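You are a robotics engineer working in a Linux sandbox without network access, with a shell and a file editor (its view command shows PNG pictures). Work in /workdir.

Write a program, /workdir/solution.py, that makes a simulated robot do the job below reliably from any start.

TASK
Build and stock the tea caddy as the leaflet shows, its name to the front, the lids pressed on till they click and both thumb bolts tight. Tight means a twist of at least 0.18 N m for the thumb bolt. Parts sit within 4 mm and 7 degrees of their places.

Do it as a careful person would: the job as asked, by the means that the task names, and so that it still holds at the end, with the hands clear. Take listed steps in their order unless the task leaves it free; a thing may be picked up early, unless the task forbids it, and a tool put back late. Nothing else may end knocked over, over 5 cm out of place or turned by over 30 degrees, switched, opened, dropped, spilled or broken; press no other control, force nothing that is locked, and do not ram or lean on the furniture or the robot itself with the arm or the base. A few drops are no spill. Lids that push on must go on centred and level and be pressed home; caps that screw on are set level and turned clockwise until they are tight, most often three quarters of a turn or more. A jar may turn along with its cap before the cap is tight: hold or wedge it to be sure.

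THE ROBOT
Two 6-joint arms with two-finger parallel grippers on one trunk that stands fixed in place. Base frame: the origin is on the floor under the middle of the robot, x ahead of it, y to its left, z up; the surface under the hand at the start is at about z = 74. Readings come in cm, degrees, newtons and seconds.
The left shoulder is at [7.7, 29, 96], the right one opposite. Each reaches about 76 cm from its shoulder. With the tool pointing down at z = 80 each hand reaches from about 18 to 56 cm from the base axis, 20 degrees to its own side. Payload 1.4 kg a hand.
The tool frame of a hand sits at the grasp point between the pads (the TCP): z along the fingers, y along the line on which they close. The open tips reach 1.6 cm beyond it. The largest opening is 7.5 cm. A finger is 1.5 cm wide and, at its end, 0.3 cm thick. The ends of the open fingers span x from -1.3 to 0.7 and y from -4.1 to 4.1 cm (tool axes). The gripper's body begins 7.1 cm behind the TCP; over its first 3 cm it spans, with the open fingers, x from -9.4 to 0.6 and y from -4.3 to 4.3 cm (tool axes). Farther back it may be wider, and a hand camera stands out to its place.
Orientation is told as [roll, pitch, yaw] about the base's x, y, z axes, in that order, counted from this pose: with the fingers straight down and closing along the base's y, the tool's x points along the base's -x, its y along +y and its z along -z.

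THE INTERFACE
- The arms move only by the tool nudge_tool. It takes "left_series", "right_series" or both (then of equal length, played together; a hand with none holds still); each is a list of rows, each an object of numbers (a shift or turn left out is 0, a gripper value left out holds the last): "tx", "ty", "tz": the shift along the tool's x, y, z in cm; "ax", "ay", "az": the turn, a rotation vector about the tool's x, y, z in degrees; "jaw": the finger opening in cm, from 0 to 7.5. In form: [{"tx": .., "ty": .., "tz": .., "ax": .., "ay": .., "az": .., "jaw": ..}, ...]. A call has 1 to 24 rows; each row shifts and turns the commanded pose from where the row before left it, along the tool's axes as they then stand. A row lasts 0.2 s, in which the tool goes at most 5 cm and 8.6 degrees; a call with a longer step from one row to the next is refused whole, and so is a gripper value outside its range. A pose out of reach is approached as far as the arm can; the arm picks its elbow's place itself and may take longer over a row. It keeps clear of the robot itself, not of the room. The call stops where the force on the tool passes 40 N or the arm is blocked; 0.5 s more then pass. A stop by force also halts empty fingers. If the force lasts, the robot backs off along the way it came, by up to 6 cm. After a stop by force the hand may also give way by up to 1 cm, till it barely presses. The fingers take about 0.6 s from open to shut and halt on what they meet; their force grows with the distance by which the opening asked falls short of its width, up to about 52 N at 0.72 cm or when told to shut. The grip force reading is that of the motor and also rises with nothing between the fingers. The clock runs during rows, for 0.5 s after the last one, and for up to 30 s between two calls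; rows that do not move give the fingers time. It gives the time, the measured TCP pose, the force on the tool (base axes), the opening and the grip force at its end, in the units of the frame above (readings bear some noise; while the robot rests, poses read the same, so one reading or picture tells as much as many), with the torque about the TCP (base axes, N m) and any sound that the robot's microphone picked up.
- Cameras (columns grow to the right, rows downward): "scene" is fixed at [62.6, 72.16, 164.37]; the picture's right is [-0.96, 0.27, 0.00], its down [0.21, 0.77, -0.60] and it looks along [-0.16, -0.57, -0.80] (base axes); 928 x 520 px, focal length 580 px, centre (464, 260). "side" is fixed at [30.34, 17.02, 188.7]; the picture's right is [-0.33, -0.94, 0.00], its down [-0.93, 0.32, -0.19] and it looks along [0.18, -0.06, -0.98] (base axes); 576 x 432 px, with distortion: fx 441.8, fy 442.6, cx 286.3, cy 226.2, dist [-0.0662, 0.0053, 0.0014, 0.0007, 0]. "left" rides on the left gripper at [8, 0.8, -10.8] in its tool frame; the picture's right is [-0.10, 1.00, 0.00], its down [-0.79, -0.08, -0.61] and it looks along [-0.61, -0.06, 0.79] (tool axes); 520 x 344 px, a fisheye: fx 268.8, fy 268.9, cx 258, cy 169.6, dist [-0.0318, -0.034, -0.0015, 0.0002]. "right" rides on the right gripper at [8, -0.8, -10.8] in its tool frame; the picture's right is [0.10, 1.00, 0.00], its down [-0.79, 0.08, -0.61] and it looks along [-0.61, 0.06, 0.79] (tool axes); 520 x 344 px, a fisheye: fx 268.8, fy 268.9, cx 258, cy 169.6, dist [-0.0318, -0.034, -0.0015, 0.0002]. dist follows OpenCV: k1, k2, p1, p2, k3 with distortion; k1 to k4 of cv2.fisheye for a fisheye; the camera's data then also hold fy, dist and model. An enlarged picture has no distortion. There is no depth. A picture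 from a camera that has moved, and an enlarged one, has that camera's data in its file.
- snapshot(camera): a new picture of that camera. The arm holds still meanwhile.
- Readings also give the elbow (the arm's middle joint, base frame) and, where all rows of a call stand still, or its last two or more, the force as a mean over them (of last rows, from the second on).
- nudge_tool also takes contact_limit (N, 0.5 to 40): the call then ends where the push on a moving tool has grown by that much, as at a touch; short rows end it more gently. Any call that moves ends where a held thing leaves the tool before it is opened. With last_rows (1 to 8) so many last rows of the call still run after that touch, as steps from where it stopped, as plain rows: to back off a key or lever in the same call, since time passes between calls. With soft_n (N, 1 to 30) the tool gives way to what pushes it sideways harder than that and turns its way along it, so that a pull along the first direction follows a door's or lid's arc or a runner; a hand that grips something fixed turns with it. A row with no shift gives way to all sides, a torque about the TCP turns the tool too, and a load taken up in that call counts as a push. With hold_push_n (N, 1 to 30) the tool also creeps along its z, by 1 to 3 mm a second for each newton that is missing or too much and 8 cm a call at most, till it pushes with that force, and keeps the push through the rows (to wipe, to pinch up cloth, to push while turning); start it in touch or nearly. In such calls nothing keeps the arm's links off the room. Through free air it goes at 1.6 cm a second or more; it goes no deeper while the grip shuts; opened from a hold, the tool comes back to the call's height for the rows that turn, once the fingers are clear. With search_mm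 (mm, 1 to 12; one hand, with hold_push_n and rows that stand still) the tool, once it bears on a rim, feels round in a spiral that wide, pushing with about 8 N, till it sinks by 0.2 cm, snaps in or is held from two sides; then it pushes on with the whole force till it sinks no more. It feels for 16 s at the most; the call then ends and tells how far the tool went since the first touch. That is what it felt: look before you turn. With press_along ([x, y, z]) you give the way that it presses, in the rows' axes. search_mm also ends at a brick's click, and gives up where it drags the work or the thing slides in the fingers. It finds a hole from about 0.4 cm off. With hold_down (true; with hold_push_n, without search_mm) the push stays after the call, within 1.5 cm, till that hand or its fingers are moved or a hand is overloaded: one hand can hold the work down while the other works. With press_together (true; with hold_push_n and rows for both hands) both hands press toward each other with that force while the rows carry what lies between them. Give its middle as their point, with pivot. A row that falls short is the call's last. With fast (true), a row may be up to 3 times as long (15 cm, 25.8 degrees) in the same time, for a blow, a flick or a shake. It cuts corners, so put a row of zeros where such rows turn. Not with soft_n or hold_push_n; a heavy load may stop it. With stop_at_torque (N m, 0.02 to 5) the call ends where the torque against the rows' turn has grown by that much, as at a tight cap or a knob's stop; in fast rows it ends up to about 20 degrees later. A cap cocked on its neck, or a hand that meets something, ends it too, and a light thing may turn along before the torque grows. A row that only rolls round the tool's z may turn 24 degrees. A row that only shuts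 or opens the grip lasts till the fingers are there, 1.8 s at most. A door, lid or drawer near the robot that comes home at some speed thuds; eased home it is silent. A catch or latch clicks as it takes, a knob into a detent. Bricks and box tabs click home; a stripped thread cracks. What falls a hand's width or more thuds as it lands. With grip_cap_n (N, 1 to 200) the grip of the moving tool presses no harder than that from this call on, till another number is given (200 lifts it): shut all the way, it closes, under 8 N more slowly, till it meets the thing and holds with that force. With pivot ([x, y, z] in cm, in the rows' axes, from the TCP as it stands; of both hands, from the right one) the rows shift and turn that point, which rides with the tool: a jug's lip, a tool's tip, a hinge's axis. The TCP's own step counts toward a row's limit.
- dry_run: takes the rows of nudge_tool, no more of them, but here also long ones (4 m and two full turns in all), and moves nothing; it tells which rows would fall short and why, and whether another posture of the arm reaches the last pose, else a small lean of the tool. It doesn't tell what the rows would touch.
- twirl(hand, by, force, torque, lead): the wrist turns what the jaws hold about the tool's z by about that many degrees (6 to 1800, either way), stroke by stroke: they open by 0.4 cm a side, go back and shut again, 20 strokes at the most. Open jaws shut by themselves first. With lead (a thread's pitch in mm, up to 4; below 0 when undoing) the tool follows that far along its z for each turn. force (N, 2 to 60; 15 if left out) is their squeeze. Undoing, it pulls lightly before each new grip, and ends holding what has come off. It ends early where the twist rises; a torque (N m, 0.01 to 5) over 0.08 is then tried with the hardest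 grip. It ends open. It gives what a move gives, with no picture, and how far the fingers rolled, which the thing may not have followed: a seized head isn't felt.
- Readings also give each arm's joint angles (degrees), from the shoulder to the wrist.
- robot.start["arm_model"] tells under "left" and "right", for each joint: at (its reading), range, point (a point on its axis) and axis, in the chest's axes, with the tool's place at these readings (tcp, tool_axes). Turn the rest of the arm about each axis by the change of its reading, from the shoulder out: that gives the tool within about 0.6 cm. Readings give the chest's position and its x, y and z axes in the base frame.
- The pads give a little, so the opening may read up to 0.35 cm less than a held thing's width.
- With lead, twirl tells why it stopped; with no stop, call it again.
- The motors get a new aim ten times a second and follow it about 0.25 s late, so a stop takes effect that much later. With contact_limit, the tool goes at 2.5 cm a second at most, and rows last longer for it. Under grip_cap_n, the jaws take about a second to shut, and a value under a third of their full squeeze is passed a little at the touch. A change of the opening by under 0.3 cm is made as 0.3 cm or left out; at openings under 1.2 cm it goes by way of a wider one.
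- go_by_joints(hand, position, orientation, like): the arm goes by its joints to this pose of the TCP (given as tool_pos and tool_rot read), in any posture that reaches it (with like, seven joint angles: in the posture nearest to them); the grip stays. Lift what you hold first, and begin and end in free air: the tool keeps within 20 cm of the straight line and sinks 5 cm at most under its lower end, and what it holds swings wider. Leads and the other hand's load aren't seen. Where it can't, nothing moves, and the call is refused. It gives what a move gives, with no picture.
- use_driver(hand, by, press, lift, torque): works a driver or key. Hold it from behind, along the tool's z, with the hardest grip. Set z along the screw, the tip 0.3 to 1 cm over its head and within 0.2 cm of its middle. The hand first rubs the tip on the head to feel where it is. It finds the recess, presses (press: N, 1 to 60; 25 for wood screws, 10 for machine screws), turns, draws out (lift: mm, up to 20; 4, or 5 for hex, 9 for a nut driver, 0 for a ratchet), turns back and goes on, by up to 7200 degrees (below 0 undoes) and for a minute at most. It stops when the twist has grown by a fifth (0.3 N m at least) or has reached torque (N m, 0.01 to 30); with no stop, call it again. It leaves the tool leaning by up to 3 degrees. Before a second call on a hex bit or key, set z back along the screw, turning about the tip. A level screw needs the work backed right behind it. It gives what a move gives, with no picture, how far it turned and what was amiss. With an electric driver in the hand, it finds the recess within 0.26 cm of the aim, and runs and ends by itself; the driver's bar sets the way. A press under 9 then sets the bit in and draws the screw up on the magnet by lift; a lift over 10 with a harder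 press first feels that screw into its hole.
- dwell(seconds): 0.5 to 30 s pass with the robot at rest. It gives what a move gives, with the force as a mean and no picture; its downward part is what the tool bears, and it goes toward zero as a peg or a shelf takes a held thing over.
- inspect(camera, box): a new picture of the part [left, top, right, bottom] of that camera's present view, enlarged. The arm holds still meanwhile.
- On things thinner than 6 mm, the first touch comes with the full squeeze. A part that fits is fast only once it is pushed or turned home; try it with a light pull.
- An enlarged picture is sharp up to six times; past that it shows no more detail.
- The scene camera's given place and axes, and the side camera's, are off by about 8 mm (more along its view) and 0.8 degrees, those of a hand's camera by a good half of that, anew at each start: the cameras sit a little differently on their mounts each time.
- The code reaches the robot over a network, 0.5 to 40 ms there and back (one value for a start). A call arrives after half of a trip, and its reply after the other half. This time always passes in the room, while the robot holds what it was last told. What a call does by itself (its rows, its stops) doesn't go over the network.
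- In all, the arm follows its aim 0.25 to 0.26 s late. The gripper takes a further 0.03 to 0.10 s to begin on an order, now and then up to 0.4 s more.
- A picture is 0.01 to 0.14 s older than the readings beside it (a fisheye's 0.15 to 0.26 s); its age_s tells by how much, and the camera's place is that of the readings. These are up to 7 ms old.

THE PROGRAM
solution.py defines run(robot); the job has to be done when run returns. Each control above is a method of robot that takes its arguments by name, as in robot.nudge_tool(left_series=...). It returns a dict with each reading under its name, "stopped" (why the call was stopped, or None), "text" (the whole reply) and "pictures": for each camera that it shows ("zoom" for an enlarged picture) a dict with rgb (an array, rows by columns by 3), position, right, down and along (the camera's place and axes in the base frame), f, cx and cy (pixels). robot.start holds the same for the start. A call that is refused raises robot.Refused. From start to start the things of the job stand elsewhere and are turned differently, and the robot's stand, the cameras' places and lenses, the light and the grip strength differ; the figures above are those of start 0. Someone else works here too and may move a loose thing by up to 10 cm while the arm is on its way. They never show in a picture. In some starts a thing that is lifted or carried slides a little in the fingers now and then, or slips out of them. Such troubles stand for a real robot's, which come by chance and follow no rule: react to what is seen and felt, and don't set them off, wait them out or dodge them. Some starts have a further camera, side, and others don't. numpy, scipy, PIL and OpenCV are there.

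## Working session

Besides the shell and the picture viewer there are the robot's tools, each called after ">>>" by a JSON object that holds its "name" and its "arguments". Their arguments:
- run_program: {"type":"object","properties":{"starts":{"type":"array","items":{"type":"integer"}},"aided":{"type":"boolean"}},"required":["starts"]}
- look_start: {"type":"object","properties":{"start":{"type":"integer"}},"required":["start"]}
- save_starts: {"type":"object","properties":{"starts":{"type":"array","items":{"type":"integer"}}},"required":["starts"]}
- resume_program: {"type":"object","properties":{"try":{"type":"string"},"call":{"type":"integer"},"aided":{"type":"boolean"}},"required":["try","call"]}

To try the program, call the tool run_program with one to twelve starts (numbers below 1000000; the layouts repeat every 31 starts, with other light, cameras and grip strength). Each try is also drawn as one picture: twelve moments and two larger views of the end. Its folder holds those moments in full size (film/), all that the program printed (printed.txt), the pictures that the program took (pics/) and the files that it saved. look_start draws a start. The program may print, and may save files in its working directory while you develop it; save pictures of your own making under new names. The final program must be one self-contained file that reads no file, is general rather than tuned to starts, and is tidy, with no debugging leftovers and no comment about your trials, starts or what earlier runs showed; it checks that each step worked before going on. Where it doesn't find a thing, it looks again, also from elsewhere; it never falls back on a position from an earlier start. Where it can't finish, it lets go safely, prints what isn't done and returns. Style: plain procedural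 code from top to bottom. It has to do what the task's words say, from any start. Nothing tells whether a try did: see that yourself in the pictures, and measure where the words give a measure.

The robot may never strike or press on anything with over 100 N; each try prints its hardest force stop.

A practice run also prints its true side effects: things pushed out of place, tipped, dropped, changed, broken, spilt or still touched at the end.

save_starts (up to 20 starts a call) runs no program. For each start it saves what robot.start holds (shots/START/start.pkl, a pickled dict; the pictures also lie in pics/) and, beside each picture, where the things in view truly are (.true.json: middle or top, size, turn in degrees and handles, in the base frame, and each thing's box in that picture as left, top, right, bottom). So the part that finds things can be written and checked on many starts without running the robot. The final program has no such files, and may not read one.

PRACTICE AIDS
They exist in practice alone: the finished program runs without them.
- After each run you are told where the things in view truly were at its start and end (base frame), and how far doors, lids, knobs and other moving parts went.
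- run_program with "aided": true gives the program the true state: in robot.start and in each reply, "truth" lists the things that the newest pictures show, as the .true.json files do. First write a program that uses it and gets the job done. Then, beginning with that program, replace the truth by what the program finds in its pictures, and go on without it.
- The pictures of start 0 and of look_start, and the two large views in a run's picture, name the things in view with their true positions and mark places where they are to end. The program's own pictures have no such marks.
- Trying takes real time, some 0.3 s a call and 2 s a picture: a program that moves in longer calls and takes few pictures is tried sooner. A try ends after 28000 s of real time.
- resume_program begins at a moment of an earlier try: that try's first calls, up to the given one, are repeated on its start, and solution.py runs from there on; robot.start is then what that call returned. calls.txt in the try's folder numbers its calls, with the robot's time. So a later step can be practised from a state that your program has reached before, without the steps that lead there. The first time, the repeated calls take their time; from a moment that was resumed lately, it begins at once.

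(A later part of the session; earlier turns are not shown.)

```bash
cd /workdir; ls; wc -l src/*; cat build.sh; cat src/i_handle.py
```

```text
__pycache__
both.sh
build.sh
bundle.py
core.py
crop.py
dev.py
e1.py
e2.py
e3.py
e4.py
e5.py
e6.py
e7.py
e8.py
ed.py
ev.py
evs.py
kin.py
mock.py
models.py
mont.py
pics
recs.py
replay.py
row.py
runs
shots
solution.py
src
start0
stats_ins.py
t1.py
t10.py
t11.py
t12.py
t13.py
t14.py
t15.py
t16.py
t17.py
t18.py
t19.py
t2.py
t20.py
t21.py
t22.py
t23.py
t24.py
t25.py
t26.py
t27.py
t28.py
t29.py
t3.py
t30.py
t31.py
t32.py
t33.py
t34.py
t35.py
t36.py
t37.py
t38.py
t39.py
t4.py
t40.py
t5.py
t6.py
t7.py
t8.py
t9.py
tmp
vis.py
   182 src/a_head.py
   140 src/b_shapes.py
   205 src/c_vision.py
   263 src/d_belief.py
   129 src/e_motion.py
   254 src/f_find.py
   283 src/g_plan.py
   132 src/h_look.py
   407 src/i_handle.py
   103 src/j_bolts.py
    88 src/k_tray.py
    37 src/w_run.py
   125 src/x_dev.py
  2348 total
#!/bin/bash
# build.sh [dev file]: joins the parts into solution.py
cd /workdir; cat src/[a-w]_*.py > core.py
if [ -n "$1" ]; then cat core.py src/x_dev.py "$1" > solution.py; else cp core.py solution.py; fi
# ---------------------------------------------------------------- picking up and putting down

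def foot_points(thing):
    """The corners of a thing's underside, in its own frame; of a round thing, two points on its axis."""
    low, high = thing["shape"]["low"], thing["shape"]["high"]
    if not thing["shape"]["symmetry"]:
        return np.array([0 * UP, 2 * UP])
    return np.array([(x, y, 0) for x in (low[0], high[0]) for y in (low[1], high[1])])


def is_long(thing):
    """Whether a thing's ends may lie outside the close view of a hand's camera."""
    return thing["kind"] in ("bar", "long divider")


def play(thing, shift, turn, tip=0.0):
    """The doubt about a thing that may have shifted and turned a little."""
    turns = thing["shape"]["symmetry"] or has_fallen(thing)
    return np.array([shift, shift, shift if tip else 0, tip, tip, turn if turns else 0])


def sight(hand, thing):
    """Measures a thing that the hand has come to. False if it isn't where it was."""
    base, before, T = base_of(thing), remember(), thing["T"]
    for rider in with_riders(base)[1:]:
        if rider is thing or base["kind"] != "tray":
            loosen(rider, play(rider, 0.05, 0.3, 0.5))
    doubts, about = [play(base, 0.2, 1), play(base, 2, 10)], frame(middle_of(base))
    if look(hand, thing, doubts, about, is_long(thing) or has_fallen(thing), base) > 0.48:
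        return norm(between(T, thing["T"]) / np.repeat([1.5, 10], 3)) < 1
    recall(before)
    if base is not thing and base["kind"] != "tray" and look(hand, base, doubts[:1], about, True) > 0.55:
        put(thing, thing["T"], None, play(thing, 0.3, 2))
    base_of(thing)["lost"] = True
    return False


def lies_as_believed(hand, thing):
    """Looks which end of a fallen thing is its top. If it is the other one, the filter is put right."""
    T, model, scene = thing["T"], thing["shape"], whole_scene([thing])
    middle, upward = frame(model["middle"]), np.eye(3)[np.abs(T[2, :3]).argmax()]
    turned = T @ middle @ frame(R=rot(180 * upward)) @ inv(middle)
    P, lead = carry(T, np.random.default_rng(0).uniform(model["low"], model["high"], (1500, 3))), 0
    for view in [take_view(hand["side"])] + side_views(hand, focus_on(thing)):
        register(view)
        eye, uv = view["camera"]["T"][:3, 3], project(view, P)
        like = [likeness(sample(view["image"], uv[None])[0], render([dict(T=pose, shape=model)] + scene, eye,
                                                                    unit(P - eye))[0]) for pose in (T, turned)]
        lead += np.nansum((like[1] - like[0]) * in_picture(view, uv)) / len(P)
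    if lead < 0.003 or thing["kind"] == "post":
        return True
    put(thing, turned, None, play(thing, 0.3, 2, 2))
    return False


def take_hold(hand, thing):
    """Shuts the fingers on a thing, which then rides with the hand. False if they don't close on it."""
    set_jaw(hand, 0, grip_cap_n=30 if is_stock(thing) else 200)
    if not grips(hand, thing):
        return False
    if thing["on"]:
        loosen(base_of(thing), sliding(0.15, 0.5))
    # The fingers square the thing up and centre it between them.
    local = inv(hand["T"]) @ thing["T"]
    if thing["shape"]["symmetry"]:
        across = local[:3, np.abs(local[1, :3]).argmax()]
        turn = np.cross(across * np.sign(across[1]), [0, 1, 0])
    else:
        turn = np.cross(local[:3, 2], unit(local[:3, 2] * [1, 0, 1]))
    local = frame(PAD, rot(np.degrees(turn))) @ frame(-PAD) @ local
    off_centre = carry(local, thing["shape"]["middle"])[1]
    local[1, 3] -= off_centre - np.sign(off_centre) * TRAY_WALL * (thing["kind"] == "tray")
    put(thing, hand["T"] @ local, hand, np.array([0.15, 0.1, 0.15, 0.7, 1.2, 0.7]), hand["T"] @ frame(PAD))
    hand["holds"], thing["lost"] = thing, False
    return True


def put_in(thing, seat):
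    put(thing, seat_pose(seat), seat["on"], play(thing, 0.05, 0.4))
    thing["sunk"] = seat["sunk"]


def let_go(hand, seat):
    """Opens the fingers a little, draws them off and looks whether the thing sits in the seat."""
    thing, hand["holds"] = hand["holds"], None
    set_jaw(hand, loose_opening(hand["width"]))
    put_in(thing, seat)
    drive(hand, line(hand["T"], raised(hand["T"], grip_depth(thing) + 2)))
    return is_seated(hand, thing, seat)


def is_seated(hand, thing, seat):
    """Looks whether a thing that should be in this seat is there."""
    doubts = [play(thing, 0.07, 0.5, 0.7), play(thing, 0.6, 6, 6.0)] if seat["sunk"] else [play(thing, 0.3, 3)]
    borne = look(hand, thing, doubts, None, is_long(thing), jolted=not is_stock(thing))
    seated = borne > (0.28 if is_stock(thing) else 0.35) and max(off_seat(thing, seat)) < 0.35
    if seated and seat["sunk"]:
        put_in(thing, seat)
    return seated or not seat["sunk"]


def measure_held(hand, slip, from_side, jolted=False):
    """Measures how the held thing sits in the fingers, and where the things round it are."""
    thing = hand["holds"]
    # Between the pads, a part with flat faces can only slide and swivel.
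    rock = 0.2 if thing["shape"]["symmetry"] else 1
    doubts = [slip * np.array([0.2, 0.04 * rock, 0.2, 0.4 * rock, 2.5, 0.4 * rock]),
              np.array([0.8, 0.1 * rock, 0.8, rock, 8, rock])]
    return look(hand, thing, doubts, hand["T"] @ frame(PAD), from_side or is_long(thing), jolted=jolted)


def reach(move):
    """Comes down on a thing as planned and takes hold of it. False if that fails."""
    hand, thing, G, way, depth = (move[name] for name in ("hand", "thing", "G", "way", "depth"))
    hand["width"], opening = move["width"], wide_opening(move["width"])
    for height in (depth + 6, depth + 1):
        above = within_reach(hand, raised(thing["T"] @ G, height, way))
        moved = travel(hand, above, opening) if height > depth + 1 else drive(hand, line(hand["T"], above))
        if not (moved and sight(hand, thing)):
            return False
    if has_fallen(thing) and not lies_as_believed(hand, thing):
        return False
    H = thing["T"] @ G
    settle(hand, raised(H, depth + 0.6, way), within=0.15, tries=2)
    drive(hand, line(raised(H, depth + 0.6, way), H, 0.7))
    settle(hand, H, within=0.15, tries=3)
    if norm(between(H, hand["T"])[:3]) < 0.45:
        if has_fallen(thing) and LYING_GRIPS[thing["kind"]][2] < 0.3:
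            press(hand, 2, 2)
        if take_hold(hand, thing):
            return True
    set_jaw(hand, opening)
    drive(hand, line(hand["T"], raised(H, depth + 1, way)))
    return False


def pick(move):
    """Picks a thing up as planned, and lifts it clear."""
    hand, thing = move["hand"], move["thing"]
    park(STATE["hands"][OTHER[hand["side"]]], [move["H"], move["end"]])
    if base_of(thing)["lost"] or norm(between(thing["T"] @ move["G"], move["H"])[:3]) > 2 or not reach(move):
        return False
    rise = thing["sunk"] + 1.5 + np.clip(TABLE - corners_of(thing)[:, 2].min(), 0, 4)
    drive(hand, line(hand["T"], within_reach(hand, raised(hand["T"], rise)), 0.7))
    measure_held(hand, 1, False)
    return True


def hand_over(giver, seats):
    """Passes a thing that was picked up lying to the other hand. Gives the seat that it can go to, or None."""
    thing, failed = giver["holds"], []
    for _ in range(4):
        move = plan_hand_over(giver, thing, inv(thing["local"]), seats, failed)
        if move["cost"] == np.inf:
            break
        park(move["hand"], [move["offer"]])
        arrived = travel(giver, move["offer"])
        measure_held(giver, 2, False, True)
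        if arrived and reach(move):
            giver["holds"] = None
            set_jaw(giver, wide_opening(giver["width"]))
            drive(giver, line(giver["T"], giver["T"] @ frame((0, 0, -8))))
            park(giver, [move["end"]])
            measure_held(move["hand"], 2, True, True)
            return move["seat"]
        failed.append(move)
    return None


def held_at(hand, seat, height):
    """The hand's pose that has the held thing so high over its seat."""
    return raised(seat_pose(seat), height) @ inv(hand["holds"]["local"])


def off_seat(thing, seat):
    """How far a thing's underside is off its seat: sideways, and up."""
    feet = foot_points(thing)
    off = carry(thing["T"], feet) - carry(seat_pose(seat), feet)
    return norm(off[:, :2]).max(), off[:, 2].mean()


def click_home(hand):
    """Presses a lid till it is heard to snap in."""
    for force in (10, 18, 28):
        if "snap" not in STATE["heard"] and "click" not in STATE["heard"]:
            press(hand, force, 6)
    return "snap" in STATE["heard"] or "click" in STATE["heard"]


def touched(seat):
    """Allows for the push that a part may have given to what its seat is in."""
    if seat["on"]:
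        loosen(base_of(seat["on"]), sliding(0.2, 0.7))


def insert(hand, seat, early):
    """Lines the held thing up over its seat and lets it down till it is early cm short of home."""
    thing, sunk = hand["holds"], seat["sunk"]
    feet, entered = foot_points(thing), max(sunk - 0.9, early)
    within = max(sunk - 0.45, entered + 0.35)
    for _ in range(5):
        for _ in range(3):
            free = settle(hand, held_at(hand, seat, sunk + 0.4), carry(thing["local"], feet), 0.07, 5)
            measure_held(hand, 0.3 if free else 1, sunk > 0, not free)
            if off_seat(thing, seat)[0] < (0.12 if sunk else 0.4):
                break
        if off_seat(thing, seat)[0] < 0.4:
            STATE["heard"] = ""
            drive(hand, line(held_at(hand, seat, sunk + 0.4), held_at(hand, seat, entered), 0.35), True)
            if off_seat(thing, seat)[1] > within:
                press(hand, 8, search_mm=4)
                touched(seat)
                measure_held(hand, 1, True, True)
            aside, height = off_seat(thing, seat)
            if aside < 0.5 and -0.5 < height < within:
                home = held_at(hand, seat, early or -0.4)
                drive(hand, line(held_at(hand, seat, max(height, early)), home, 0.5), True)
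                touched(seat)
                if click_home(hand) if thing["kind"] == "lid" and sunk else off_seat(thing, seat)[1] < early + 0.35:
                    return True
        drive(hand, line(hand["T"], raised(hand["T"], max(sunk + 1.2 - off_seat(thing, seat)[1], 0.5))))
        touched(seat)
        measure_held(hand, 1, True, True)
    return False


def carry_to(hand, seat):
    """Brings the held thing over a seat. Gives the seat turned as the thing will sit, and how early to let go."""
    thing = hand["holds"]
    for _ in range(3):
        _, H, early = place_stance(hand, thing, seat_pose(seat), seat["sunk"], inv(thing["local"]))
        if H is None:
            break
        seat = dict(seat, local=seat["local"] @ inv(seat_pose(seat)) @ raised(H, -early) @ thing["local"])
        arrived = travel(hand, within_reach(hand, held_at(hand, seat, seat["sunk"] + 2.2)))
        measure_held(hand, 1, seat["sunk"] > 0, not arrived)
        if arrived and (seat["on"] is None or sight(hand, seat["on"])):
            return seat, early
        if seat["on"] and not relocate([base_of(seat["on"])["kind"]]):
            break
    return None, 0


def place(hand, seat):
    """Puts the held thing into a seat and looks whether it is in. If it won't go in, it stays in the hand."""
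    seat, early = carry_to(hand, seat)
    return seat is not None and insert(hand, seat, early) and let_go(hand, seat)


def way_stations(thing, goal, seats):
    """Seats where a thing on its way to the goal can be left for a new grip."""
    kind = thing["kind"]
    if kind in ("long divider", "short divider", "bolt"):
        holder, places, sunk = HOLDERS[kind]
        spots = [seat for seat in seats if seat["kind"] == kind and seat is not goal]
        spots += [dict(on=things_of(holder)[0], local=local, sunk=sunk) for local in places if kind != "bolt"]
        return [spot for spot in spots
                if all(norm((other["T"] - seat_pose(spot))[:2, 3]) > 1.5 for other in things_of(kind))]
    turn = heading(things_of("tray")[0]["T"][:, 0])
    return [dict(on=None, local=spin(turn, spot), sunk=0) for spot in free_spots(thing)]


def candidates(kind):
    return [thing for thing in known() if thing["kind"] == kind and not thing["done"] and not thing["lost"]]


def choose_move(seat, seats, failed):
    """The next move toward filling a seat, straight there or to a way station."""
    end, things = (seat_pose(seat), seat["sunk"]), candidates(seat["kind"])
    standing = [thing for thing in things if not has_fallen(thing)]
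    moves = [dict(plan_move(thing, (thing["T"], thing["sunk"]), end, failed), seat=seat) for thing in standing]
    for thing in standing:
        for spot in way_stations(thing, seat, seats):
            stop, extra = (seat_pose(spot), spot["sunk"]), 1.2 if spot["sunk"] else 0.6
            if min(move["cost"] for move in moves) > 2.4:
                move = plan_move(thing, (thing["T"], thing["sunk"]), stop, failed)
                if move["cost"] < np.inf:
                    moves.append(dict(move, cost=move["cost"] + extra + plan_move(thing, stop, end)["cost"], seat=spot))
    for thing in filter(has_fallen, things):
        if len(failed) > 1 or all(move["cost"] == np.inf for move in moves):
            moves.append(plan_fetch(thing, [seat] + way_stations(thing, seat, seats), failed))
    return min(moves, key=lambda move: move["cost"], default=dict(cost=np.inf))


def set_down(hand, origin):
    """Gets rid of a thing that would not go into its seat: back where it came from, or else onto the table."""
    thing = hand["holds"]
    for seat in [origin] + [dict(on=None, local=frame(spot), sunk=0) for spot in free_spots(thing)]:
        if hand["holds"]:
            place(hand, seat)


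def find_dropped(hand, seats):
    """Looks where a thing has got to that slipped out: into one of these seats, or onto the table."""
    thing, hand["holds"] = hand["holds"], None
    T = thing["T"]
    set_jaw(hand, 7.5)
    drive(hand, line(hand["T"], within_reach(hand, raised(hand["T"], 4))))
    for seat in seats:
        if norm((seat_pose(seat) - T)[:2, 3]) < 3:
            pose = min(alike(thing, seat_pose(seat)), key=lambda pose: norm(between(pose, T)[3:]))
            put(thing, pose, seat["on"], play(thing, 0.1, 1))
            thing["sunk"] = seat["sunk"]
            if look(hand, thing, [play(thing, 0.2, 2, 1)], None, True) > 0.5:
                return
    put(thing, spin(heading(T[:, 0]), (*T[:2, 3], TABLE)), None, sliding(3, 20))
    thing.update(sunk=0, lost=True)


def plan_drag(thing):
    """How to draw a thing in a little: the hand, its pose with the shut fingertips on the thing's top, and the shift.

    The stroke is too short to overturn a carton, and goes along its diagonal if it can.
    """
    hand = STATE["hands"]["left" if thing["T"][1, 3] > 0 else "right"]
    top, scene = np.r_[middle_of(thing)[:2], corners_of(thing)[:, 2].max()], known([thing])
    out = unit((top - FOOT * [1, SIDE[hand["side"]], 1]) * [1, 1, 0])
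    shifts = [shift for shift in (rot([0, 0, aside]) @ out * -3.2 for aside in (0, 20, -20, 45, -45))
              if top[0] > STATE["front"] + 12
              and clearance([raised(frame(shift) @ thing["T"], 1)], surface(thing["shape"], 0.6), scene) > 0]
    shifts.sort(key=lambda shift: np.abs(shift @ thing["T"][:3, :3]).max() + shift @ out)
    for along, shift in itertools.product([0] if has_fallen(thing) else np.arange(1.6, -1.5, -0.4), shifts):
        poses = [tool(top + along * out, heading(out) + yaw, tilt) @ spin(roll) @ frame(-FINGER[0][0] * UP)
                 for yaw in (0, -12, 12) for tilt in range(30, 75, 5) for roll in (0, 45, -45, 75, -75)]
        poses = [T for T in poses if stance(hand, [raised(frame(shift) @ T, -0.1)], 2, 0, scene)[1] is not None]
        H = stance(hand, poses, 2, 0, scene)[1]
        if H is not None:
            return hand, H, shift
    return None


def drag(thing):
    """Draws a flat-topped thing that can't be gripped toward the robot. False if no finger gets onto it."""
    plan = thing["shape"]["symmetry"] and (is_stock(thing) or has_fallen(thing)) and plan_drag(thing)
    if plan:
        hand, H, shift = plan
        start = middle_of(thing)
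        park(STATE["hands"][OTHER[hand["side"]]], [H])
        if travel(hand, within_reach(hand, raised(H, 3)), 0) and sight(hand, thing):
            H = raised(frame(middle_of(thing) - start) @ H, -0.3)
            settle(hand, within_reach(hand, raised(H, 1.3)), within=0.2)
            drive(hand, line(hand["T"], H, 0.3) + line(H, frame(shift) @ H, 0.2), True)
            drive(hand, line(hand["T"], raised(hand["T"], 3)))
            put(thing, frame(shift / 2) @ thing["T"], None, sliding(1, 8), frame(middle_of(thing)))
            sight(hand, thing)
    return bool(plan)


def sits_in(thing, seat):
    """Whether a thing that has been put down is where the seat wants it."""
    return not thing["lost"] and thing["on"] is seat["on"] and any(
        max(off_seat(thing, dict(seat, local=local))) < 0.35 for local in alike(thing, seat["local"]))


def carry_out(move):
    """Makes a move. Gives the seat that the thing has got into, or None."""
    thing, seat = move["thing"], move["seat"]
    origin = dict(on=thing["on"], local=thing["local"], sunk=thing["sunk"])
    try:
        if pick(move):
            seat = hand_over(move["hand"], move["choices"]) if "choices" in move else seat
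            if seat and place(thing["on"], seat):
                return seat
            if is_held(thing):
                set_down(thing["on"], origin)
    except Dropped:
        find_dropped(thing["on"], [origin, move["seat"]])
        if thing["kind"] != "lid" and sits_in(thing, move["seat"]):
            return move["seat"]
    return None


def fill(seat, seats):
    """Brings a part of the right kind into the seat. False if that can't be done."""
    failed, kind = [], seat["kind"]
    for _ in range(30):
        relocate([kind, "tray"] + [HOLDERS[kind][0]] if kind in HOLDERS else [kind, "tray"])
        move = choose_move(seat, seats, failed)
        if any(move["cost"] > (4.5 if thing["T"][0, 3] > 72 else 99) and drag(thing) for thing in candidates(kind)):
            continue
        if move["cost"] == np.inf or len(failed) > 8:
            return False
        reached = carry_out(move)
        if reached is seat:
            move["thing"]["done"] = True
            return True
        if is_held(move["thing"]):
            return False
        failed += [] if reached else [move]
    return False


def all_seats():
    """Where the parts go, in the leaflet's order: on what, in which pose there, and how deep that sits."""
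    tray = things_of("tray")[0]
    rows = [("long divider", tray, frame((0, 0, FLOOR)), RIM - FLOOR)]
    rows += [("short divider", tray, spin(90, (x, 0, FLOOR)), RIM - FLOOR) for x in (-PITCH, 0, PITCH)]
    for y, kinds in ((-PITCH / 2, CARTONS), (PITCH / 2, TINS + ("beaker",))):
        rows += [(kind, tray, frame(((i - 1.5) * PITCH, y, FLOOR)), RIM - FLOOR) for i, kind in enumerate(kinds)]
    rows += [("lid", things_of(kind)[0], frame((0, 0, TIN_HEIGHT - 0.65)), 0.65) for kind in TINS]
    rows += [("post", tray, frame((x, 0, SOCKET_FLOOR)), RIM - SOCKET_FLOOR) for x in (-SOCKET, SOCKET)]
    rows += [("bar", tray, frame((0, 0, BAR_LEVEL)), BAR_RECESS)]
    rows += [("bolt", tray, frame((x, 0, THREAD_LEVEL)), BAR_LEVEL + BAR_HEIGHT - THREAD_LEVEL)
             for x in (-SOCKET, SOCKET)]
    return [dict(kind=kind, on=on, local=local, sunk=sunk) for kind, on, local, sunk in rows]
```

```bash
cd /workdir; cat e8.py; cat src/e_motion.py
```

```text
def helix(hand, seat, top, bottom, r, yaw, turns, n):
    out=[]
    for t in np.linspace(0,1,n+1)[1:]:
        a=2*np.pi*turns*t; k=min(1,6*t,6*(1-t))
        out.append(seat_pose(seat)@spin(k*yaw*np.sin(1.5*a),(k*r*np.cos(a),k*r*np.sin(a),top+t*(bottom-top)))@inv(hand['holds']['local']))
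    return out
def slide(hand, seat, top, bottom, r, yaw, turns, n, x0, x1, tip):
    out=[]; s=np.sign(inv(hand['holds']['local'])[0,3]+0*1e-9)
    s=np.sign(carry(inv(hand['holds']['local']),PAD)[0])
    for t in np.linspace(0,1,n+1):
        a=2*np.pi*turns*t; k=min(1,6*(1-t))
        out.append(seat_pose(seat)@spin(k*yaw*np.sin(1.5*a),(s*(x0+(x1-x0)*min(1,1.3*t)),k*r*np.sin(a),top+t*(bottom-top)))@frame(R=rot([0,s*tip*max(0,1-1.2*t),0]))@inv(hand['holds']['local']))
    return out
def helix2(hand, seat, r, yaw, ff):
    out=[]; sunk=seat['sunk']; inward=unit((FOOT*[1,SIDE[hand['side']],1]-hand['T'][:3,3])*[1,1,0])
    for t in np.linspace(0,1,47)[1:]:
        a=2*np.pi*4*t; k=min(1,3*t,8*(1-t)); d=np.interp(t,[0,.1,.85,1],[-.2,.15,.55,.9])
        out.append(frame(ff*np.clip(d,0,.5)*inward*min(1,8*(1-t)))@seat_pose(seat)@spin(k*yaw*np.sin(1.5*a),(k*r*np.cos(a),k*r*np.sin(a),sunk-d))@inv(hand['holds']['local']))
    return out
def trials(seat,seats,modes):
    move=choose_move(seat,seats,[]); assert move['seat'] is seat and pick(move)
    hand,thing=move['hand'],move['thing']; seat,early=carry_to(hand,seat); sunk=seat['sunk']; feet=foot_points(thing); rng=np.random.default_rng(int(time.time()))
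    for mode in modes:
        if joint_room(joints_for(hand,held_at(hand,seat,sunk+.4)))<3.5: print('out of reach'); break
        for _ in range(2):
            free=settle(hand, held_at(hand, seat, sunk + 0.4), carry(thing["local"], feet), 0.07, 5)
            measure_held(hand,.3,True)
            if off_seat(thing,seat)[0]<.12: break
        s2=dict(seat,local=seat['local']@spin(rng.normal()*.2,(*rng.normal(size=2)*.04,0))); L=thing['local']; B=things_of('tray')[0]['T']
        e0=between(seat_pose(s2),thing['T'])
        if mode=='plain': path=line(held_at(hand, s2, sunk + 0.4), held_at(hand, s2, sunk-.9), 0.35)
        if mode=='helix': path=[held_at(hand, s2, sunk + 0.2)]+helix(hand,s2,sunk+.05,sunk-.9,.22,.6,4,44)
        if mode=='near': path=slide(hand,s2,sunk+.2,sunk-.9,.2,.6,4,44,-.2,.15,1.5)
        if mode=='far': path=slide(hand,s2,sunk+.2,sunk-.9,.2,.6,4,44,.2,-.15,-1.5)
        if mode=='helix2': path=helix2(hand,s2,.25,.6,.5)
        drive(hand,path,True); h0=off_seat(thing,seat)[1]; F=STATE['reply'][hand['side']+'_ft_force']
        touched(seat); measure_held(hand,1,True,True)
        ends=carry(inv(seat_pose(seat))@thing['T'],[(-6,0,0),(6,0,0)])[:,2]-sunk
        s=np.sign(carry(inv(thing['local']),PAD)[0])
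        print(mode,'e0',e0[[0,1,5]],'h0 %.2f'%(h0-sunk),'far/near',ends[::int(s)],'rot %.1f'%between(L,thing['local'])[4],'F',F,'tray',between(B,things_of('tray')[0]['T'])[[0,1,5]],'elbow %.0f'%hand['on']['q'][2],true_in_tray(thing),flush=True)
        drive(hand,line(hand['T'],raised(hand['T'],1.6))); touched(seat)
    return hand
def run(robot):
    begin(robot,PATH); seats=all_seats()
    trials(seats[SEAT],seats,['helix','helix2','plain']*5)
PATH,SEAT='/workdir/runs/031_start0/state_2.pkl',3
# ---------------------------------------------------------------- moving the arms

# How far each joint's command has to lead before friction lets the joint follow.
FRICTION = np.array([0.22, 0.85, 0.52, 0.35, 0.36, 0.3])


class Dropped(Exception):
    """The held thing has left the fingers."""


def grips(hand, thing):
    """Whether the fingers stand as far apart as the thing is wide where they are to hold it."""
    return max(hand["width"] - 0.5, 0.08) < hand["opening"] < hand["width"] + (0.8 if thing["kind"] == "tray" else 0.4)


def nudge(hand, rows, **options):
    """Plays rows on one hand. False if the arm was stopped or fell short."""
    reply = call("nudge_tool", **{hand["side"] + "_series": rows}, **options)
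    stopped = reply["stopped"] or "out of reach" in reply["text"]
    if stopped or "hold_push_n" in options:
        hand.update(aim=hand["on"]["read"], adrift=True)
    if hand["holds"] and not grips(hand, hand["holds"]):
        raise Dropped
    return not stopped


def rows_through(start, poses, pace):
    rows = []
    for pose in poses:
        step = between(start, pose)
        count = int(max(1, np.ceil(norm(step[:3]) / 4.9), np.ceil(norm(step[3:]) / 8.4 / pace)))
        for i in range(count):
            shift = rot(step[3:] * i / count).T @ step[:3]
            rows.append(dict(zip(("tx", "ty", "tz", "ax", "ay", "az"), map(float, np.r_[shift, step[3:]] / count))))
        start = pose
    return rows


def send(hand, poses, jaw=None, **options):
    """Commands the poses, a row each. False if the arm was stopped or fell short."""
    rows = rows_through(hand["aim"], poses, 3 if options.get("fast") else 1)
    if jaw is not None:
        rows[0]["jaw"] = float(np.clip(jaw, 0, 7.5))
    hand["aim"] = poses[-1]
    return all(nudge(hand, rows[first:first + 24], **options) for first in range(0, len(rows), 24))


def drive(hand, path, touching=False, jaw=None, repeats=2, **options):
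    """Takes the hand through these true poses, leading each joint by its friction. False if it doesn't get there.

    Unless it is touching something, where the joints come to rest also tells where the command really lies.
    """
    side, arm = hand["side"], hand["on"]
    q = start = arm["q"]
    way, poses = np.zeros(6), []
    for T in path:
        target = joints_for(hand, T)
        # Where the elbow can't stretch any farther, the hand is to fall short rather than sink.
        target = np.clip(target + max(LOWEST[2] - target[2], 0) * np.array([0, -0.5, 1, -0.5, 0, 0]), LOWEST, HIGHEST)
        moving = np.abs(target - q) > 0.08
        way, q = np.where(moving, np.sign(target - q), way), np.where(moving, target, q)
        poses.append(forward(np.clip(q + way * FRICTION, LOWEST - 0.9, HIGHEST + 0.9), side))
    if not send(hand, poses + poses[-1:], jaw, **options):
        return False
    if touching:
        return True
    miss = (forward(q, side) - arm["read"])[:3, 3]
    far = norm(miss) > 0.9
    if far and unit(miss) @ STATE["reply"][side + "_ft_force"] < -9:
        return False
    trust = 0.9 if far or hand["adrift"] else 0.7 if norm(q - start) > 15 else 0.45
    hand.update(aim=forward(inverse(hand["aim"], side) + trust * (arm["q"] - q), side), adrift=far)
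    if far and repeats:
        return drive(hand, line(hand["T"], path[-1]), repeats=repeats - 1)
    return norm((hand["T"] - path[-1])[:3, 3]) < 1.5


def line(A, B, step=1.0, turn=4.0):
    """Poses on the straight way from A to B."""
    motion = between(A, B)
    count = int(max(1, np.ceil(norm(motion[:3]) / step), np.ceil(norm(motion[3:]) / turn)))
    return [A @ screw(motion * (i + 1) / count) for i in range(count)]


def settle(hand, T, points=((0, 0, 0),), within=0.08, tries=4):
    """Corrects the hand till these points (in its frame) are where they would be with the hand at T.

    False if something keeps it from there.
    """
    for _ in range(tries):
        if norm((carry(hand["T"], points) - carry(T, points)) * [1, 1, 0.4]).max() < within:
            break
        if not drive(hand, line(hand["T"], T)):
            return False
    return True


def press(hand, force, rows=3, **options):
    """Pushes straight down with this force."""
    nudge(hand, [{"tz": 0.0}] * rows, hold_push_n=force, press_along=(-hand["T"][2, :3]).tolist(), **options)


def set_jaw(hand, opening, **options):
    send(hand, [hand["aim"]], opening, **options)


def swing(hand, A, B, step=3.5):
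    """Poses from A to B on an arc round the arm's foot, easing in and out."""
    foot, ends = FOOT * [1, SIDE[hand["side"]], 0], []
    for T in (A, B):
        out, (yaw, tilt, roll) = T[:3, 3] - foot, tool_angles(T)
        ends.append(np.array([norm(out[:2]), heading(out), out[2], wrap(yaw - heading(out)), tilt, roll]))
    change = ends[1] - ends[0]
    length = norm([change[0], np.radians(change[1]) * max(ends[0][0], ends[1][0]), change[2]])
    count = int(max(length / step, norm([change[1] + change[3], change[4], change[5]]) / 6.5)) + 3
    speed = np.minimum(np.minimum(np.arange(count), np.arange(count)[::-1]) + 0.6, 2)
    poses = []
    for part in np.cumsum(speed) / speed.sum():
        radius, turn, z, yaw, tilt, roll = ends[0] + part * change
        poses.append(tool(foot + rot([0, 0, turn]) @ [radius, 0, z], turn + yaw, tilt, roll))
    return poses


def by_joints(hand, A, B):
    """Poses from A to B with all joints turning evenly."""
    a, b = joints_for(hand, A), joints_for(hand, B)
    return [true_pose(hand["side"], q, hand["on"]["errors"]) for q in np.linspace(a, b, int(norm(b - a) / 5) + 2)[1:]]
```

```bash
cd /workdir; cat src/a_head.py src/b_shapes.py
```

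```text
"""Builds and stocks the tea caddy.

Every part is tracked by fitting the edges of its model to the pictures. One filter holds the poses of the parts
together with the errors of the arms and cameras, so each picture also calibrates the robot. Units: cm and degrees.
"""
import functools
import itertools
import operator

import cv2
import numpy as np
from scipy.spatial import ConvexHull
from scipy.spatial.transform import Rotation

TABLE = 74.0
UP = np.array([0.0, 0.0, 1.0])
SIDE = {"left": 1, "right": -1}
OTHER = {"left": "right", "right": "left"}
FIRST = operator.itemgetter(0)
STATE = {}


# ---------------------------------------------------------------- geometry

def rot(v):
    return cv2.Rodrigues(np.radians(np.array(v, float)))[0]


def rvec(R):
    return Rotation.from_matrix(R).as_rotvec(degrees=True)


def frame(p=(0, 0, 0), R=np.eye(3)):
    T = np.eye(4)
    T[:3, :3], T[:3, 3] = R, p
    return T


def inv(T):
    return frame(-T[:3, :3].T @ T[:3, 3], T[:3, :3].T)


def spin(yaw, p=(0, 0, 0)):
    return frame(p, rot([0, 0, yaw]))


def raised(T, height, way=UP):
    return frame(height * way) @ T


def screw(x):
    return frame(x[:3], rot(x[3:]))


def between(A, B):
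    """The shift and turn from A to B, in A's axes."""
    D = inv(A) @ B
    return np.r_[D[:3, 3], rvec(D[:3, :3])]


def adjoint(T):
    """Turns a small motion in T's own axes into one in the axes that T is given in."""
    (x, y, z), A = np.radians(T[:3, 3]), np.zeros((6, 6))
    A[:3, :3] = A[3:, 3:] = T[:3, :3]
    A[:3, 3:] = np.array([[0, -z, y], [z, 0, -x], [-y, x, 0]]) @ T[:3, :3]
    return A


def carry(T, P):
    return np.asarray(P, float) @ T[:3, :3].T + T[:3, 3]


def norm(v):
    return np.sqrt(np.einsum("...i,...i", v, v))


def unit(v):
    return v / np.maximum(norm(v), 1e-9)[..., None]


def wrap(angle, period=360):
    return (angle + period / 2) % period - period / 2


def heading(v):
    return np.degrees(np.arctan2(v[1], v[0]))


def lean(T):
    return np.degrees(np.arccos(np.clip(T[2, 2], -1, 1)))


def tool(p, yaw=0, tilt=0, roll=0):
    """A tool pose: fingers down, then tilted forward about the closing line, then turned."""
    return frame(p, rot([0, 0, yaw]) @ rot([0, -tilt, 0]) @ rot([roll, 0, 0]) @ np.diag([-1, 1, -1]))


def tool_angles(T):
    yaw, pitch, roll = Rotation.from_matrix(T[:3, :3] @ np.diag([-1, 1, -1])).as_euler("ZYX", degrees=True)
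    return yaw, -pitch, roll


# ---------------------------------------------------------------- arm kinematics

FOOT = np.array([6.0, 30.0, 96.0])
UPPER_ARM, FOREARM, WRIST, ELBOW_KINK = 26.4, 25.225, 7.4, 13.77
WRIST_TO_TCP = np.array([4.4, 0.0, 16.63])
LOWEST = np.array([-100.0, -60, 17, -87, 3, -117])
HIGHEST = np.array([120.0, 116, 160, 87, 177, 117])


def mirror(T, side):
    M = np.diag([1, SIDE[side], 1, 1])
    return M @ T @ M


def linkage(q):
    """The left arm's shoulder, elbow and two wrist points, and the tool's pose, for these joint angles."""
    turn, pitch, sway, roll = np.radians([-q[0], 90 - q[1] - q[2] - q[3], q[4] - 90, q[5]])
    out, across = np.array([np.cos(turn), np.sin(turn), 0]), np.array([-np.sin(turn), np.cos(turn), 0])
    slopes = np.r_[0, np.radians([90 - q[1], 90 + ELBOW_KINK - q[1] - q[2]]), pitch][:, None]
    ways = out * np.cos(slopes) + UP * np.sin(slopes)
    points = FOOT + np.cumsum(ways * [[2], [UPPER_ARM], [FOREARM], [WRIST]], axis=0)
    z = ways[3] * np.cos(sway) + across * np.sin(sway)
    x, y = out * np.sin(pitch) - UP * np.cos(pitch), across * np.cos(sway) - ways[3] * np.sin(sway)
    R = np.array([x * np.cos(roll) - y * np.sin(roll), x * np.sin(roll) + y * np.cos(roll), z]).T
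    return points, frame(points[3] + R @ WRIST_TO_TCP, R)


def forward(q, side):
    return mirror(linkage(q)[1], side)


def inverse(T, side):
    T = mirror(T, side)
    x, z = T[:3, 0], T[:3, 2]
    wrist = T[:3, 3] - T[:3, :3] @ WRIST_TO_TCP - FOOT
    turn = np.arctan2(wrist[1], wrist[0])
    out, across = np.array([np.cos(turn), np.sin(turn), 0]), np.array([-np.sin(turn), np.cos(turn), 0])
    pitch, sway = np.arctan2(z[2], z @ out), np.arcsin(np.clip(z @ across, -1, 1))
    u, v = wrist @ out - 2 - WRIST * np.cos(pitch), wrist[2] - WRIST * np.sin(pitch)
    bend = np.arccos(np.clip((u * u + v * v - UPPER_ARM ** 2 - FOREARM ** 2) / (2 * UPPER_ARM * FOREARM), -1, 1))
    rise = np.arctan2(v, u) + np.arctan2(FOREARM * np.sin(bend), UPPER_ARM + FOREARM * np.cos(bend))
    x0 = out * np.sin(pitch) - UP * np.cos(pitch)
    y0 = across * np.cos(sway) - (out * np.cos(pitch) + UP * np.sin(pitch)) * np.sin(sway)
    q = np.degrees([-turn, -rise, bend, rise - bend - pitch, sway, np.arctan2(-x @ y0, x @ x0)])
    return wrap(q + [0, 90, ELBOW_KINK, -ELBOW_KINK, 90, 0])


def gravity_load(q):
    """About how hard the arm's weight bends each joint."""
    upper, fore, pitch, sway = np.radians(
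        [90 - q[1], 90 + ELBOW_KINK - q[1] - q[2], 90 - q[1] - q[2] - q[3], q[4] - 90])
    wrist = (1 + np.cos(sway)) / 2 * np.cos(pitch)
    elbow = 0.6 * np.cos(fore) + wrist / 4
    return np.array([0, np.cos(upper) + elbow, elbow, wrist, np.sin(sway) * np.sin(pitch), 0])


def footing(side, errors):
    foot = frame(FOOT * [1, SIDE[side], 1])
    return foot @ screw(errors[12:18]) @ inv(foot)


def true_pose(side, q, errors):
    """Where the tool really is at these readings, given joint offsets, sag, and errors of the foot and the tool."""
    bent = q + errors[:6] + errors[6:12] * gravity_load(q)
    return footing(side, errors) @ forward(bent, side) @ screw(errors[18:])


def joints_for(hand, T):
    """The joint readings at which the hand is really at T."""
    side, errors = hand["side"], hand["on"]["errors"]
    q = bent = inverse(inv(footing(side, errors)) @ T @ inv(screw(errors[18:]) @ hand["local"]), side)
    for _ in range(3):
        q = bent - errors[:6] - errors[6:12] * gravity_load(q)
    return q


def joint_room(q):
    return min((q - LOWEST).min(), (HIGHEST - q).min())


# ---------------------------------------------------------------- models of the parts

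COLOUR = {
    "walnut": (0.49, 0.36, 0.29), "beech": (0.95, 0.78, 0.54), "slate": (0.42, 0.46, 0.53),
    "gold": (0.55, 0.43, 0.16), "steel": (0.55, 0.53, 0.52), "hole": (0.12, 0.09, 0.08),
    "brass": (0.72, 0.56, 0.17), "shade": (0.35, 0.27, 0.13),
    "finger": (0.22, 0.23, 0.25), "knob": (0.44, 0.33, 0.24), "label": (1.15, 1.15, 1.1), "unknown": (np.nan,) * 3,
    "sugar": (1.16, 1.15, 1.15), "coffee": (0.54, 0.35, 0.23), "creamer": (0.35, 0.56, 0.94),
    "cocoa": (1.06, 0.62, 0.26), "black tea": (0.58, 0.5, 0.86), "green tea": (0.42, 0.68, 0.45),
    "camomile": (1.1, 0.9, 0.4), "beaker": (1.06, 0.5, 0.47), "inside": (0.42, 0.12, 0.1), "tea": (0.6, 0.6, 0.58),
}
CARTONS = ("sugar", "coffee", "creamer", "cocoa")
TINS = ("black tea", "green tea", "camomile")
FLOOR, RIM, PITCH, SOCKET, SOCKET_FLOOR, TRAY_WALL = 1.2, 4.0, 5.8, 14.2, 2.8, 6.1
TIN_HEIGHT, POST_HEIGHT, BAR_HEIGHT, BOLT_LENGTH = 7.4, 9.6, 2.0, 12.15
BAR_LEVEL, BAR_RECESS, THREAD_LEVEL, RACK_LEAN = 11.8, 0.6, 2.3, 21
# The holders that parts come in, the parts' places in them, and how deep they sit there.
HOLDERS = {
    "long divider": ("long rack", [frame((0, 0, 0.4))], 0.6),
    "short divider": ("short rack", [spin(90, (x, 0, 0.4)) for x in (-4.2, 0, 4.2)], 0.6),
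    "post": ("stand", [frame((x, 0, 0.4)) for x in (-2.8, 2.8)], 2.6),
    "bolt": ("stand", [frame((x, 5.5, 0.4)) for x in (-3, 3)], 9.6),
}
# How parts are turned from upright when they have fallen over.
LYING = {**{kind: [(0, 90, 0)] for kind in TINS + ("beaker", "post")}, "bolt": [(0, 85.4, 0)],
         **{kind: [(90, 0, 0)] for kind in ("long divider", "short divider", "bar")}, "lid": [(0, 138, 0), (0, 180, 0)]}
# Sections of a finger from its tip back: z, the two edges in x, and the thickness.
FINGER = ((1.65, -0.58, 0.53, 0.29), (0.3, -1.8, 0.67, 0.43), (-1.2, -2.75, 0.67, 0.7), (-3.2, -4.0, 0.72, 1.47),
          (-6.3, -8.5, 0.85, 2.5))


def block(x0, x1, y0, y1, z0, z1, colour, edges=True):
    low, high = np.sort([[x0, x1], [y0, y1], [z0, z1]]).T
    corners = np.array(list(itertools.product(*zip(low, high))), float)
    lines = [corners[[i, i | b]] for i in range(8) for b in (1, 2, 4) if edges and not i & b]
    return dict(normals=np.r_[np.eye(3), -np.eye(3)], limits=np.r_[high, -low], radius=0, colour=colour,
                lines=lines, rounds=[], corners=corners)


def drum(radius, z0, z1, colour, x=0, y=0, edges=True):
    corners = np.array(list(itertools.product((x - radius, x + radius), (y - radius, y + radius), (z0, z1))))
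    return dict(normals=np.array([UP, -UP]), limits=np.array([z1, -z0]), radius=radius, centre=np.array([x, y]),
                colour=colour, lines=[], rounds=[(x, y, radius, z0, z1)] if edges else [], corners=corners)


def wedge(corners, colour, lines=()):
    corners = np.array(corners, float)
    planes = np.unique(ConvexHull(corners).equations.round(6), axis=0)
    return dict(normals=planes[:, :3], limits=-planes[:, 3], radius=0, colour=colour,
                lines=[corners[list(line)] for line in lines], rounds=[], corners=corners)


def shape(solids, symmetry=180):
    """Convex solids in one frame; symmetry is the turn about z after which it looks the same (0 if round)."""
    corners = np.vstack([s["corners"] for s in solids])
    low, high = corners.min(0), corners.max(0)
    return dict(solids=solids, low=low, high=high, middle=(low + high) / 2, symmetry=symmetry,
                lines=np.array([line for s in solids for line in s["lines"]]).reshape(-1, 2, 3),
                rounds=[r for s in solids for r in s["rounds"]])


def tray_shape():
    solids = [block(-11.85, 11.85, -6.05, 6.05, 0, FLOOR, "walnut", False)]
    near, far = SOCKET - 1.14, SOCKET + 1.14
    for i in (-1, 1):
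        solids += [block(-11.85, 11.85, i * 6.05, i * 6.65, 0, RIM, "walnut"),
                   block(i * 11.85, i * near, -6.65, 6.65, 0, RIM, "walnut"),
                   block(i * far, i * 16.5, -6.65, 6.65, 0, RIM, "walnut"),
                   block(i * near, i * far, -1.14, 1.14, 0, SOCKET_FLOOR, "walnut"),
                   drum(0.33, SOCKET_FLOOR, SOCKET_FLOOR + 0.01, "hole", i * SOCKET)]
        for j in (-1, 1):
            solids += [block(i * near, i * far, j * 1.14, j * 6.65, 0, RIM, "walnut"),
                       block(i * 11.35, i * 11.85, j * 0.32, j * 6.05, FLOOR, RIM, "walnut"),
                       block(i * 0.32, i * (PITCH - 0.32), j * 5.55, j * 6.05, FLOOR, RIM, "walnut"),
                       block(i * (PITCH + 0.32), i * 11.85, j * 5.55, j * 6.05, FLOOR, RIM, "walnut")]
    return shape(solids)


def part_shapes():
    teeth = [(i * a, i * b) for i in (-1, 1) for a, b in ((0.3, PITCH - 0.3), (PITCH + 0.3, 11.8))]
    shapes = {
        "tray": tray_shape(),
        "long divider": shape([block(-11.8, 11.8, -0.25, 0.25, 0, 1.4, "beech")]
                              + [block(a, b, -0.25, 0.25, 1.4, 2.8, "beech") for a, b in teeth]),
        "short divider": shape([block(-6, 6, -0.25, 0.25, 1.4, 2.8, "beech")]
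                               + [block(i * 0.3, i * 6, -0.25, 0.25, 0, 1.4, "beech") for i in (-1, 1)]),
        "long rack": shape([block(-12.45, 12.45, -1.6, 1.6, 0, 1, "slate")]),
        "short rack": shape([block(-6, 6, -6.8, 6.8, 0, 1, "slate")]),
        "stand": shape([block(-4.75, 4.75, y0, y1, 0, top, "slate")
                        for y0, y1, top in ((-2.5, 2, 3), (2, 4, 1), (4, 7, 10))], 360),
        "post": shape([block(-1.1, 1.1, -1.1, 1.1, 0, POST_HEIGHT, "beech"),
                       drum(0.34, POST_HEIGHT, POST_HEIGHT + 0.01, "hole")], 90),
        "bar": shape([block(-16.2, 16.2, -1.7, 1.7, 0, BAR_HEIGHT, "walnut")]
                     + [drum(0.35, BAR_HEIGHT, BAR_HEIGHT + 0.01, "hole", i * SOCKET) for i in (-1, 1)]),
        "bolt": shape([drum(1.28, BOLT_LENGTH + 0.4, BOLT_LENGTH + 1.43, "gold"),
                       drum(0.78, BOLT_LENGTH, BOLT_LENGTH + 0.4, "gold"), drum(0.25, 0, BOLT_LENGTH, "steel")], 0),
        "lid": shape([drum(2.35, 0.9, 1.1, "gold", edges=False), drum(2.55, 0.65, 0.9, "brass"),
                      drum(0.9, 1.1, 2.4, "knob"), drum(2.15, 0, 0.65, "shade"),
                      drum(2.1, -0.01, 0, "brass", edges=False)], 0),
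        "beaker": shape([drum(2.55, 0, TIN_HEIGHT, "beaker"), drum(2.2, TIN_HEIGHT, TIN_HEIGHT + 0.01, "inside")], 0),
    }
    for kind in CARTONS:
        shapes[kind] = shape([block(-2.55, 2.55, -2.55, 2.55, 0, 4.6, kind)], 90)
    for kind in TINS:
        shapes[kind] = shape([drum(2.55, 0, TIN_HEIGHT, kind), drum(2.56, 4.5, 6.15, "label"),
                              drum(2.25, TIN_HEIGHT, TIN_HEIGHT + 0.01, "tea", edges=False)], 0)
    return shapes


def finger_section(section, opening, sign, grow=0.0):
    z, back, front, thick = section
    inner, z = opening / 2 - min(grow, 0.05), z + grow
    return [(x, sign * (inner + y), z) for x, y in ((back - grow, 0), (front + grow, 0),
                                                    (front + grow, thick + 2 * grow), (back - grow, 0.3 + 2 * grow))]


def finger_shape(opening):
    sides, tip = [(i, i + 4) for i in range(4)], [(i, (i + 1) % 4) for i in range(4)]
    return shape([wedge(finger_section(a, opening, sign) + finger_section(b, opening, sign), "finger",
                        sides + (tip if a is FINGER[0] else []))
                  for sign in (-1, 1) for a, b in zip(FINGER[:3], FINGER[1:])])


def gripper_shape(opening):
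    """The gripper, a little oversize, as something that hides other things."""
    solids = [wedge(finger_section(a, opening, sign, 0.12) + finger_section(b, opening, sign, 0.12), "unknown")
              for sign in (-1, 1) for a, b in ((FINGER[0], FINGER[2]), (FINGER[2], FINGER[4]))]
    return shape(solids + [block(-9.8, 1.2, -5, 5, -10.3, -5.9, "unknown", False),
                           block(-10, -0.6, -3.8, 3.8, -20, -10.3, "unknown", False),
                           block(6, 10, -2.8, 2.8, -13.5, -8.8, "unknown", False),
                           block(-1, 6, -1.4, 1.4, -13.5, -11.2, "unknown", False)])


SHAPES = part_shapes()
# The plate of the robot's stand, which overhangs the table's edge.
PLATE = dict(T=np.eye(4), shape=shape([block(-8, 16.5, -43, 43, 81.5, 85.7, "unknown", False)]))
LINKS = [shape([drum(radius, -radius, length + radius, "unknown", edges=False)])
         for radius, length in ((5.5, UPPER_ARM), (4.5, FOREARM), (4.5, WRIST))]
```

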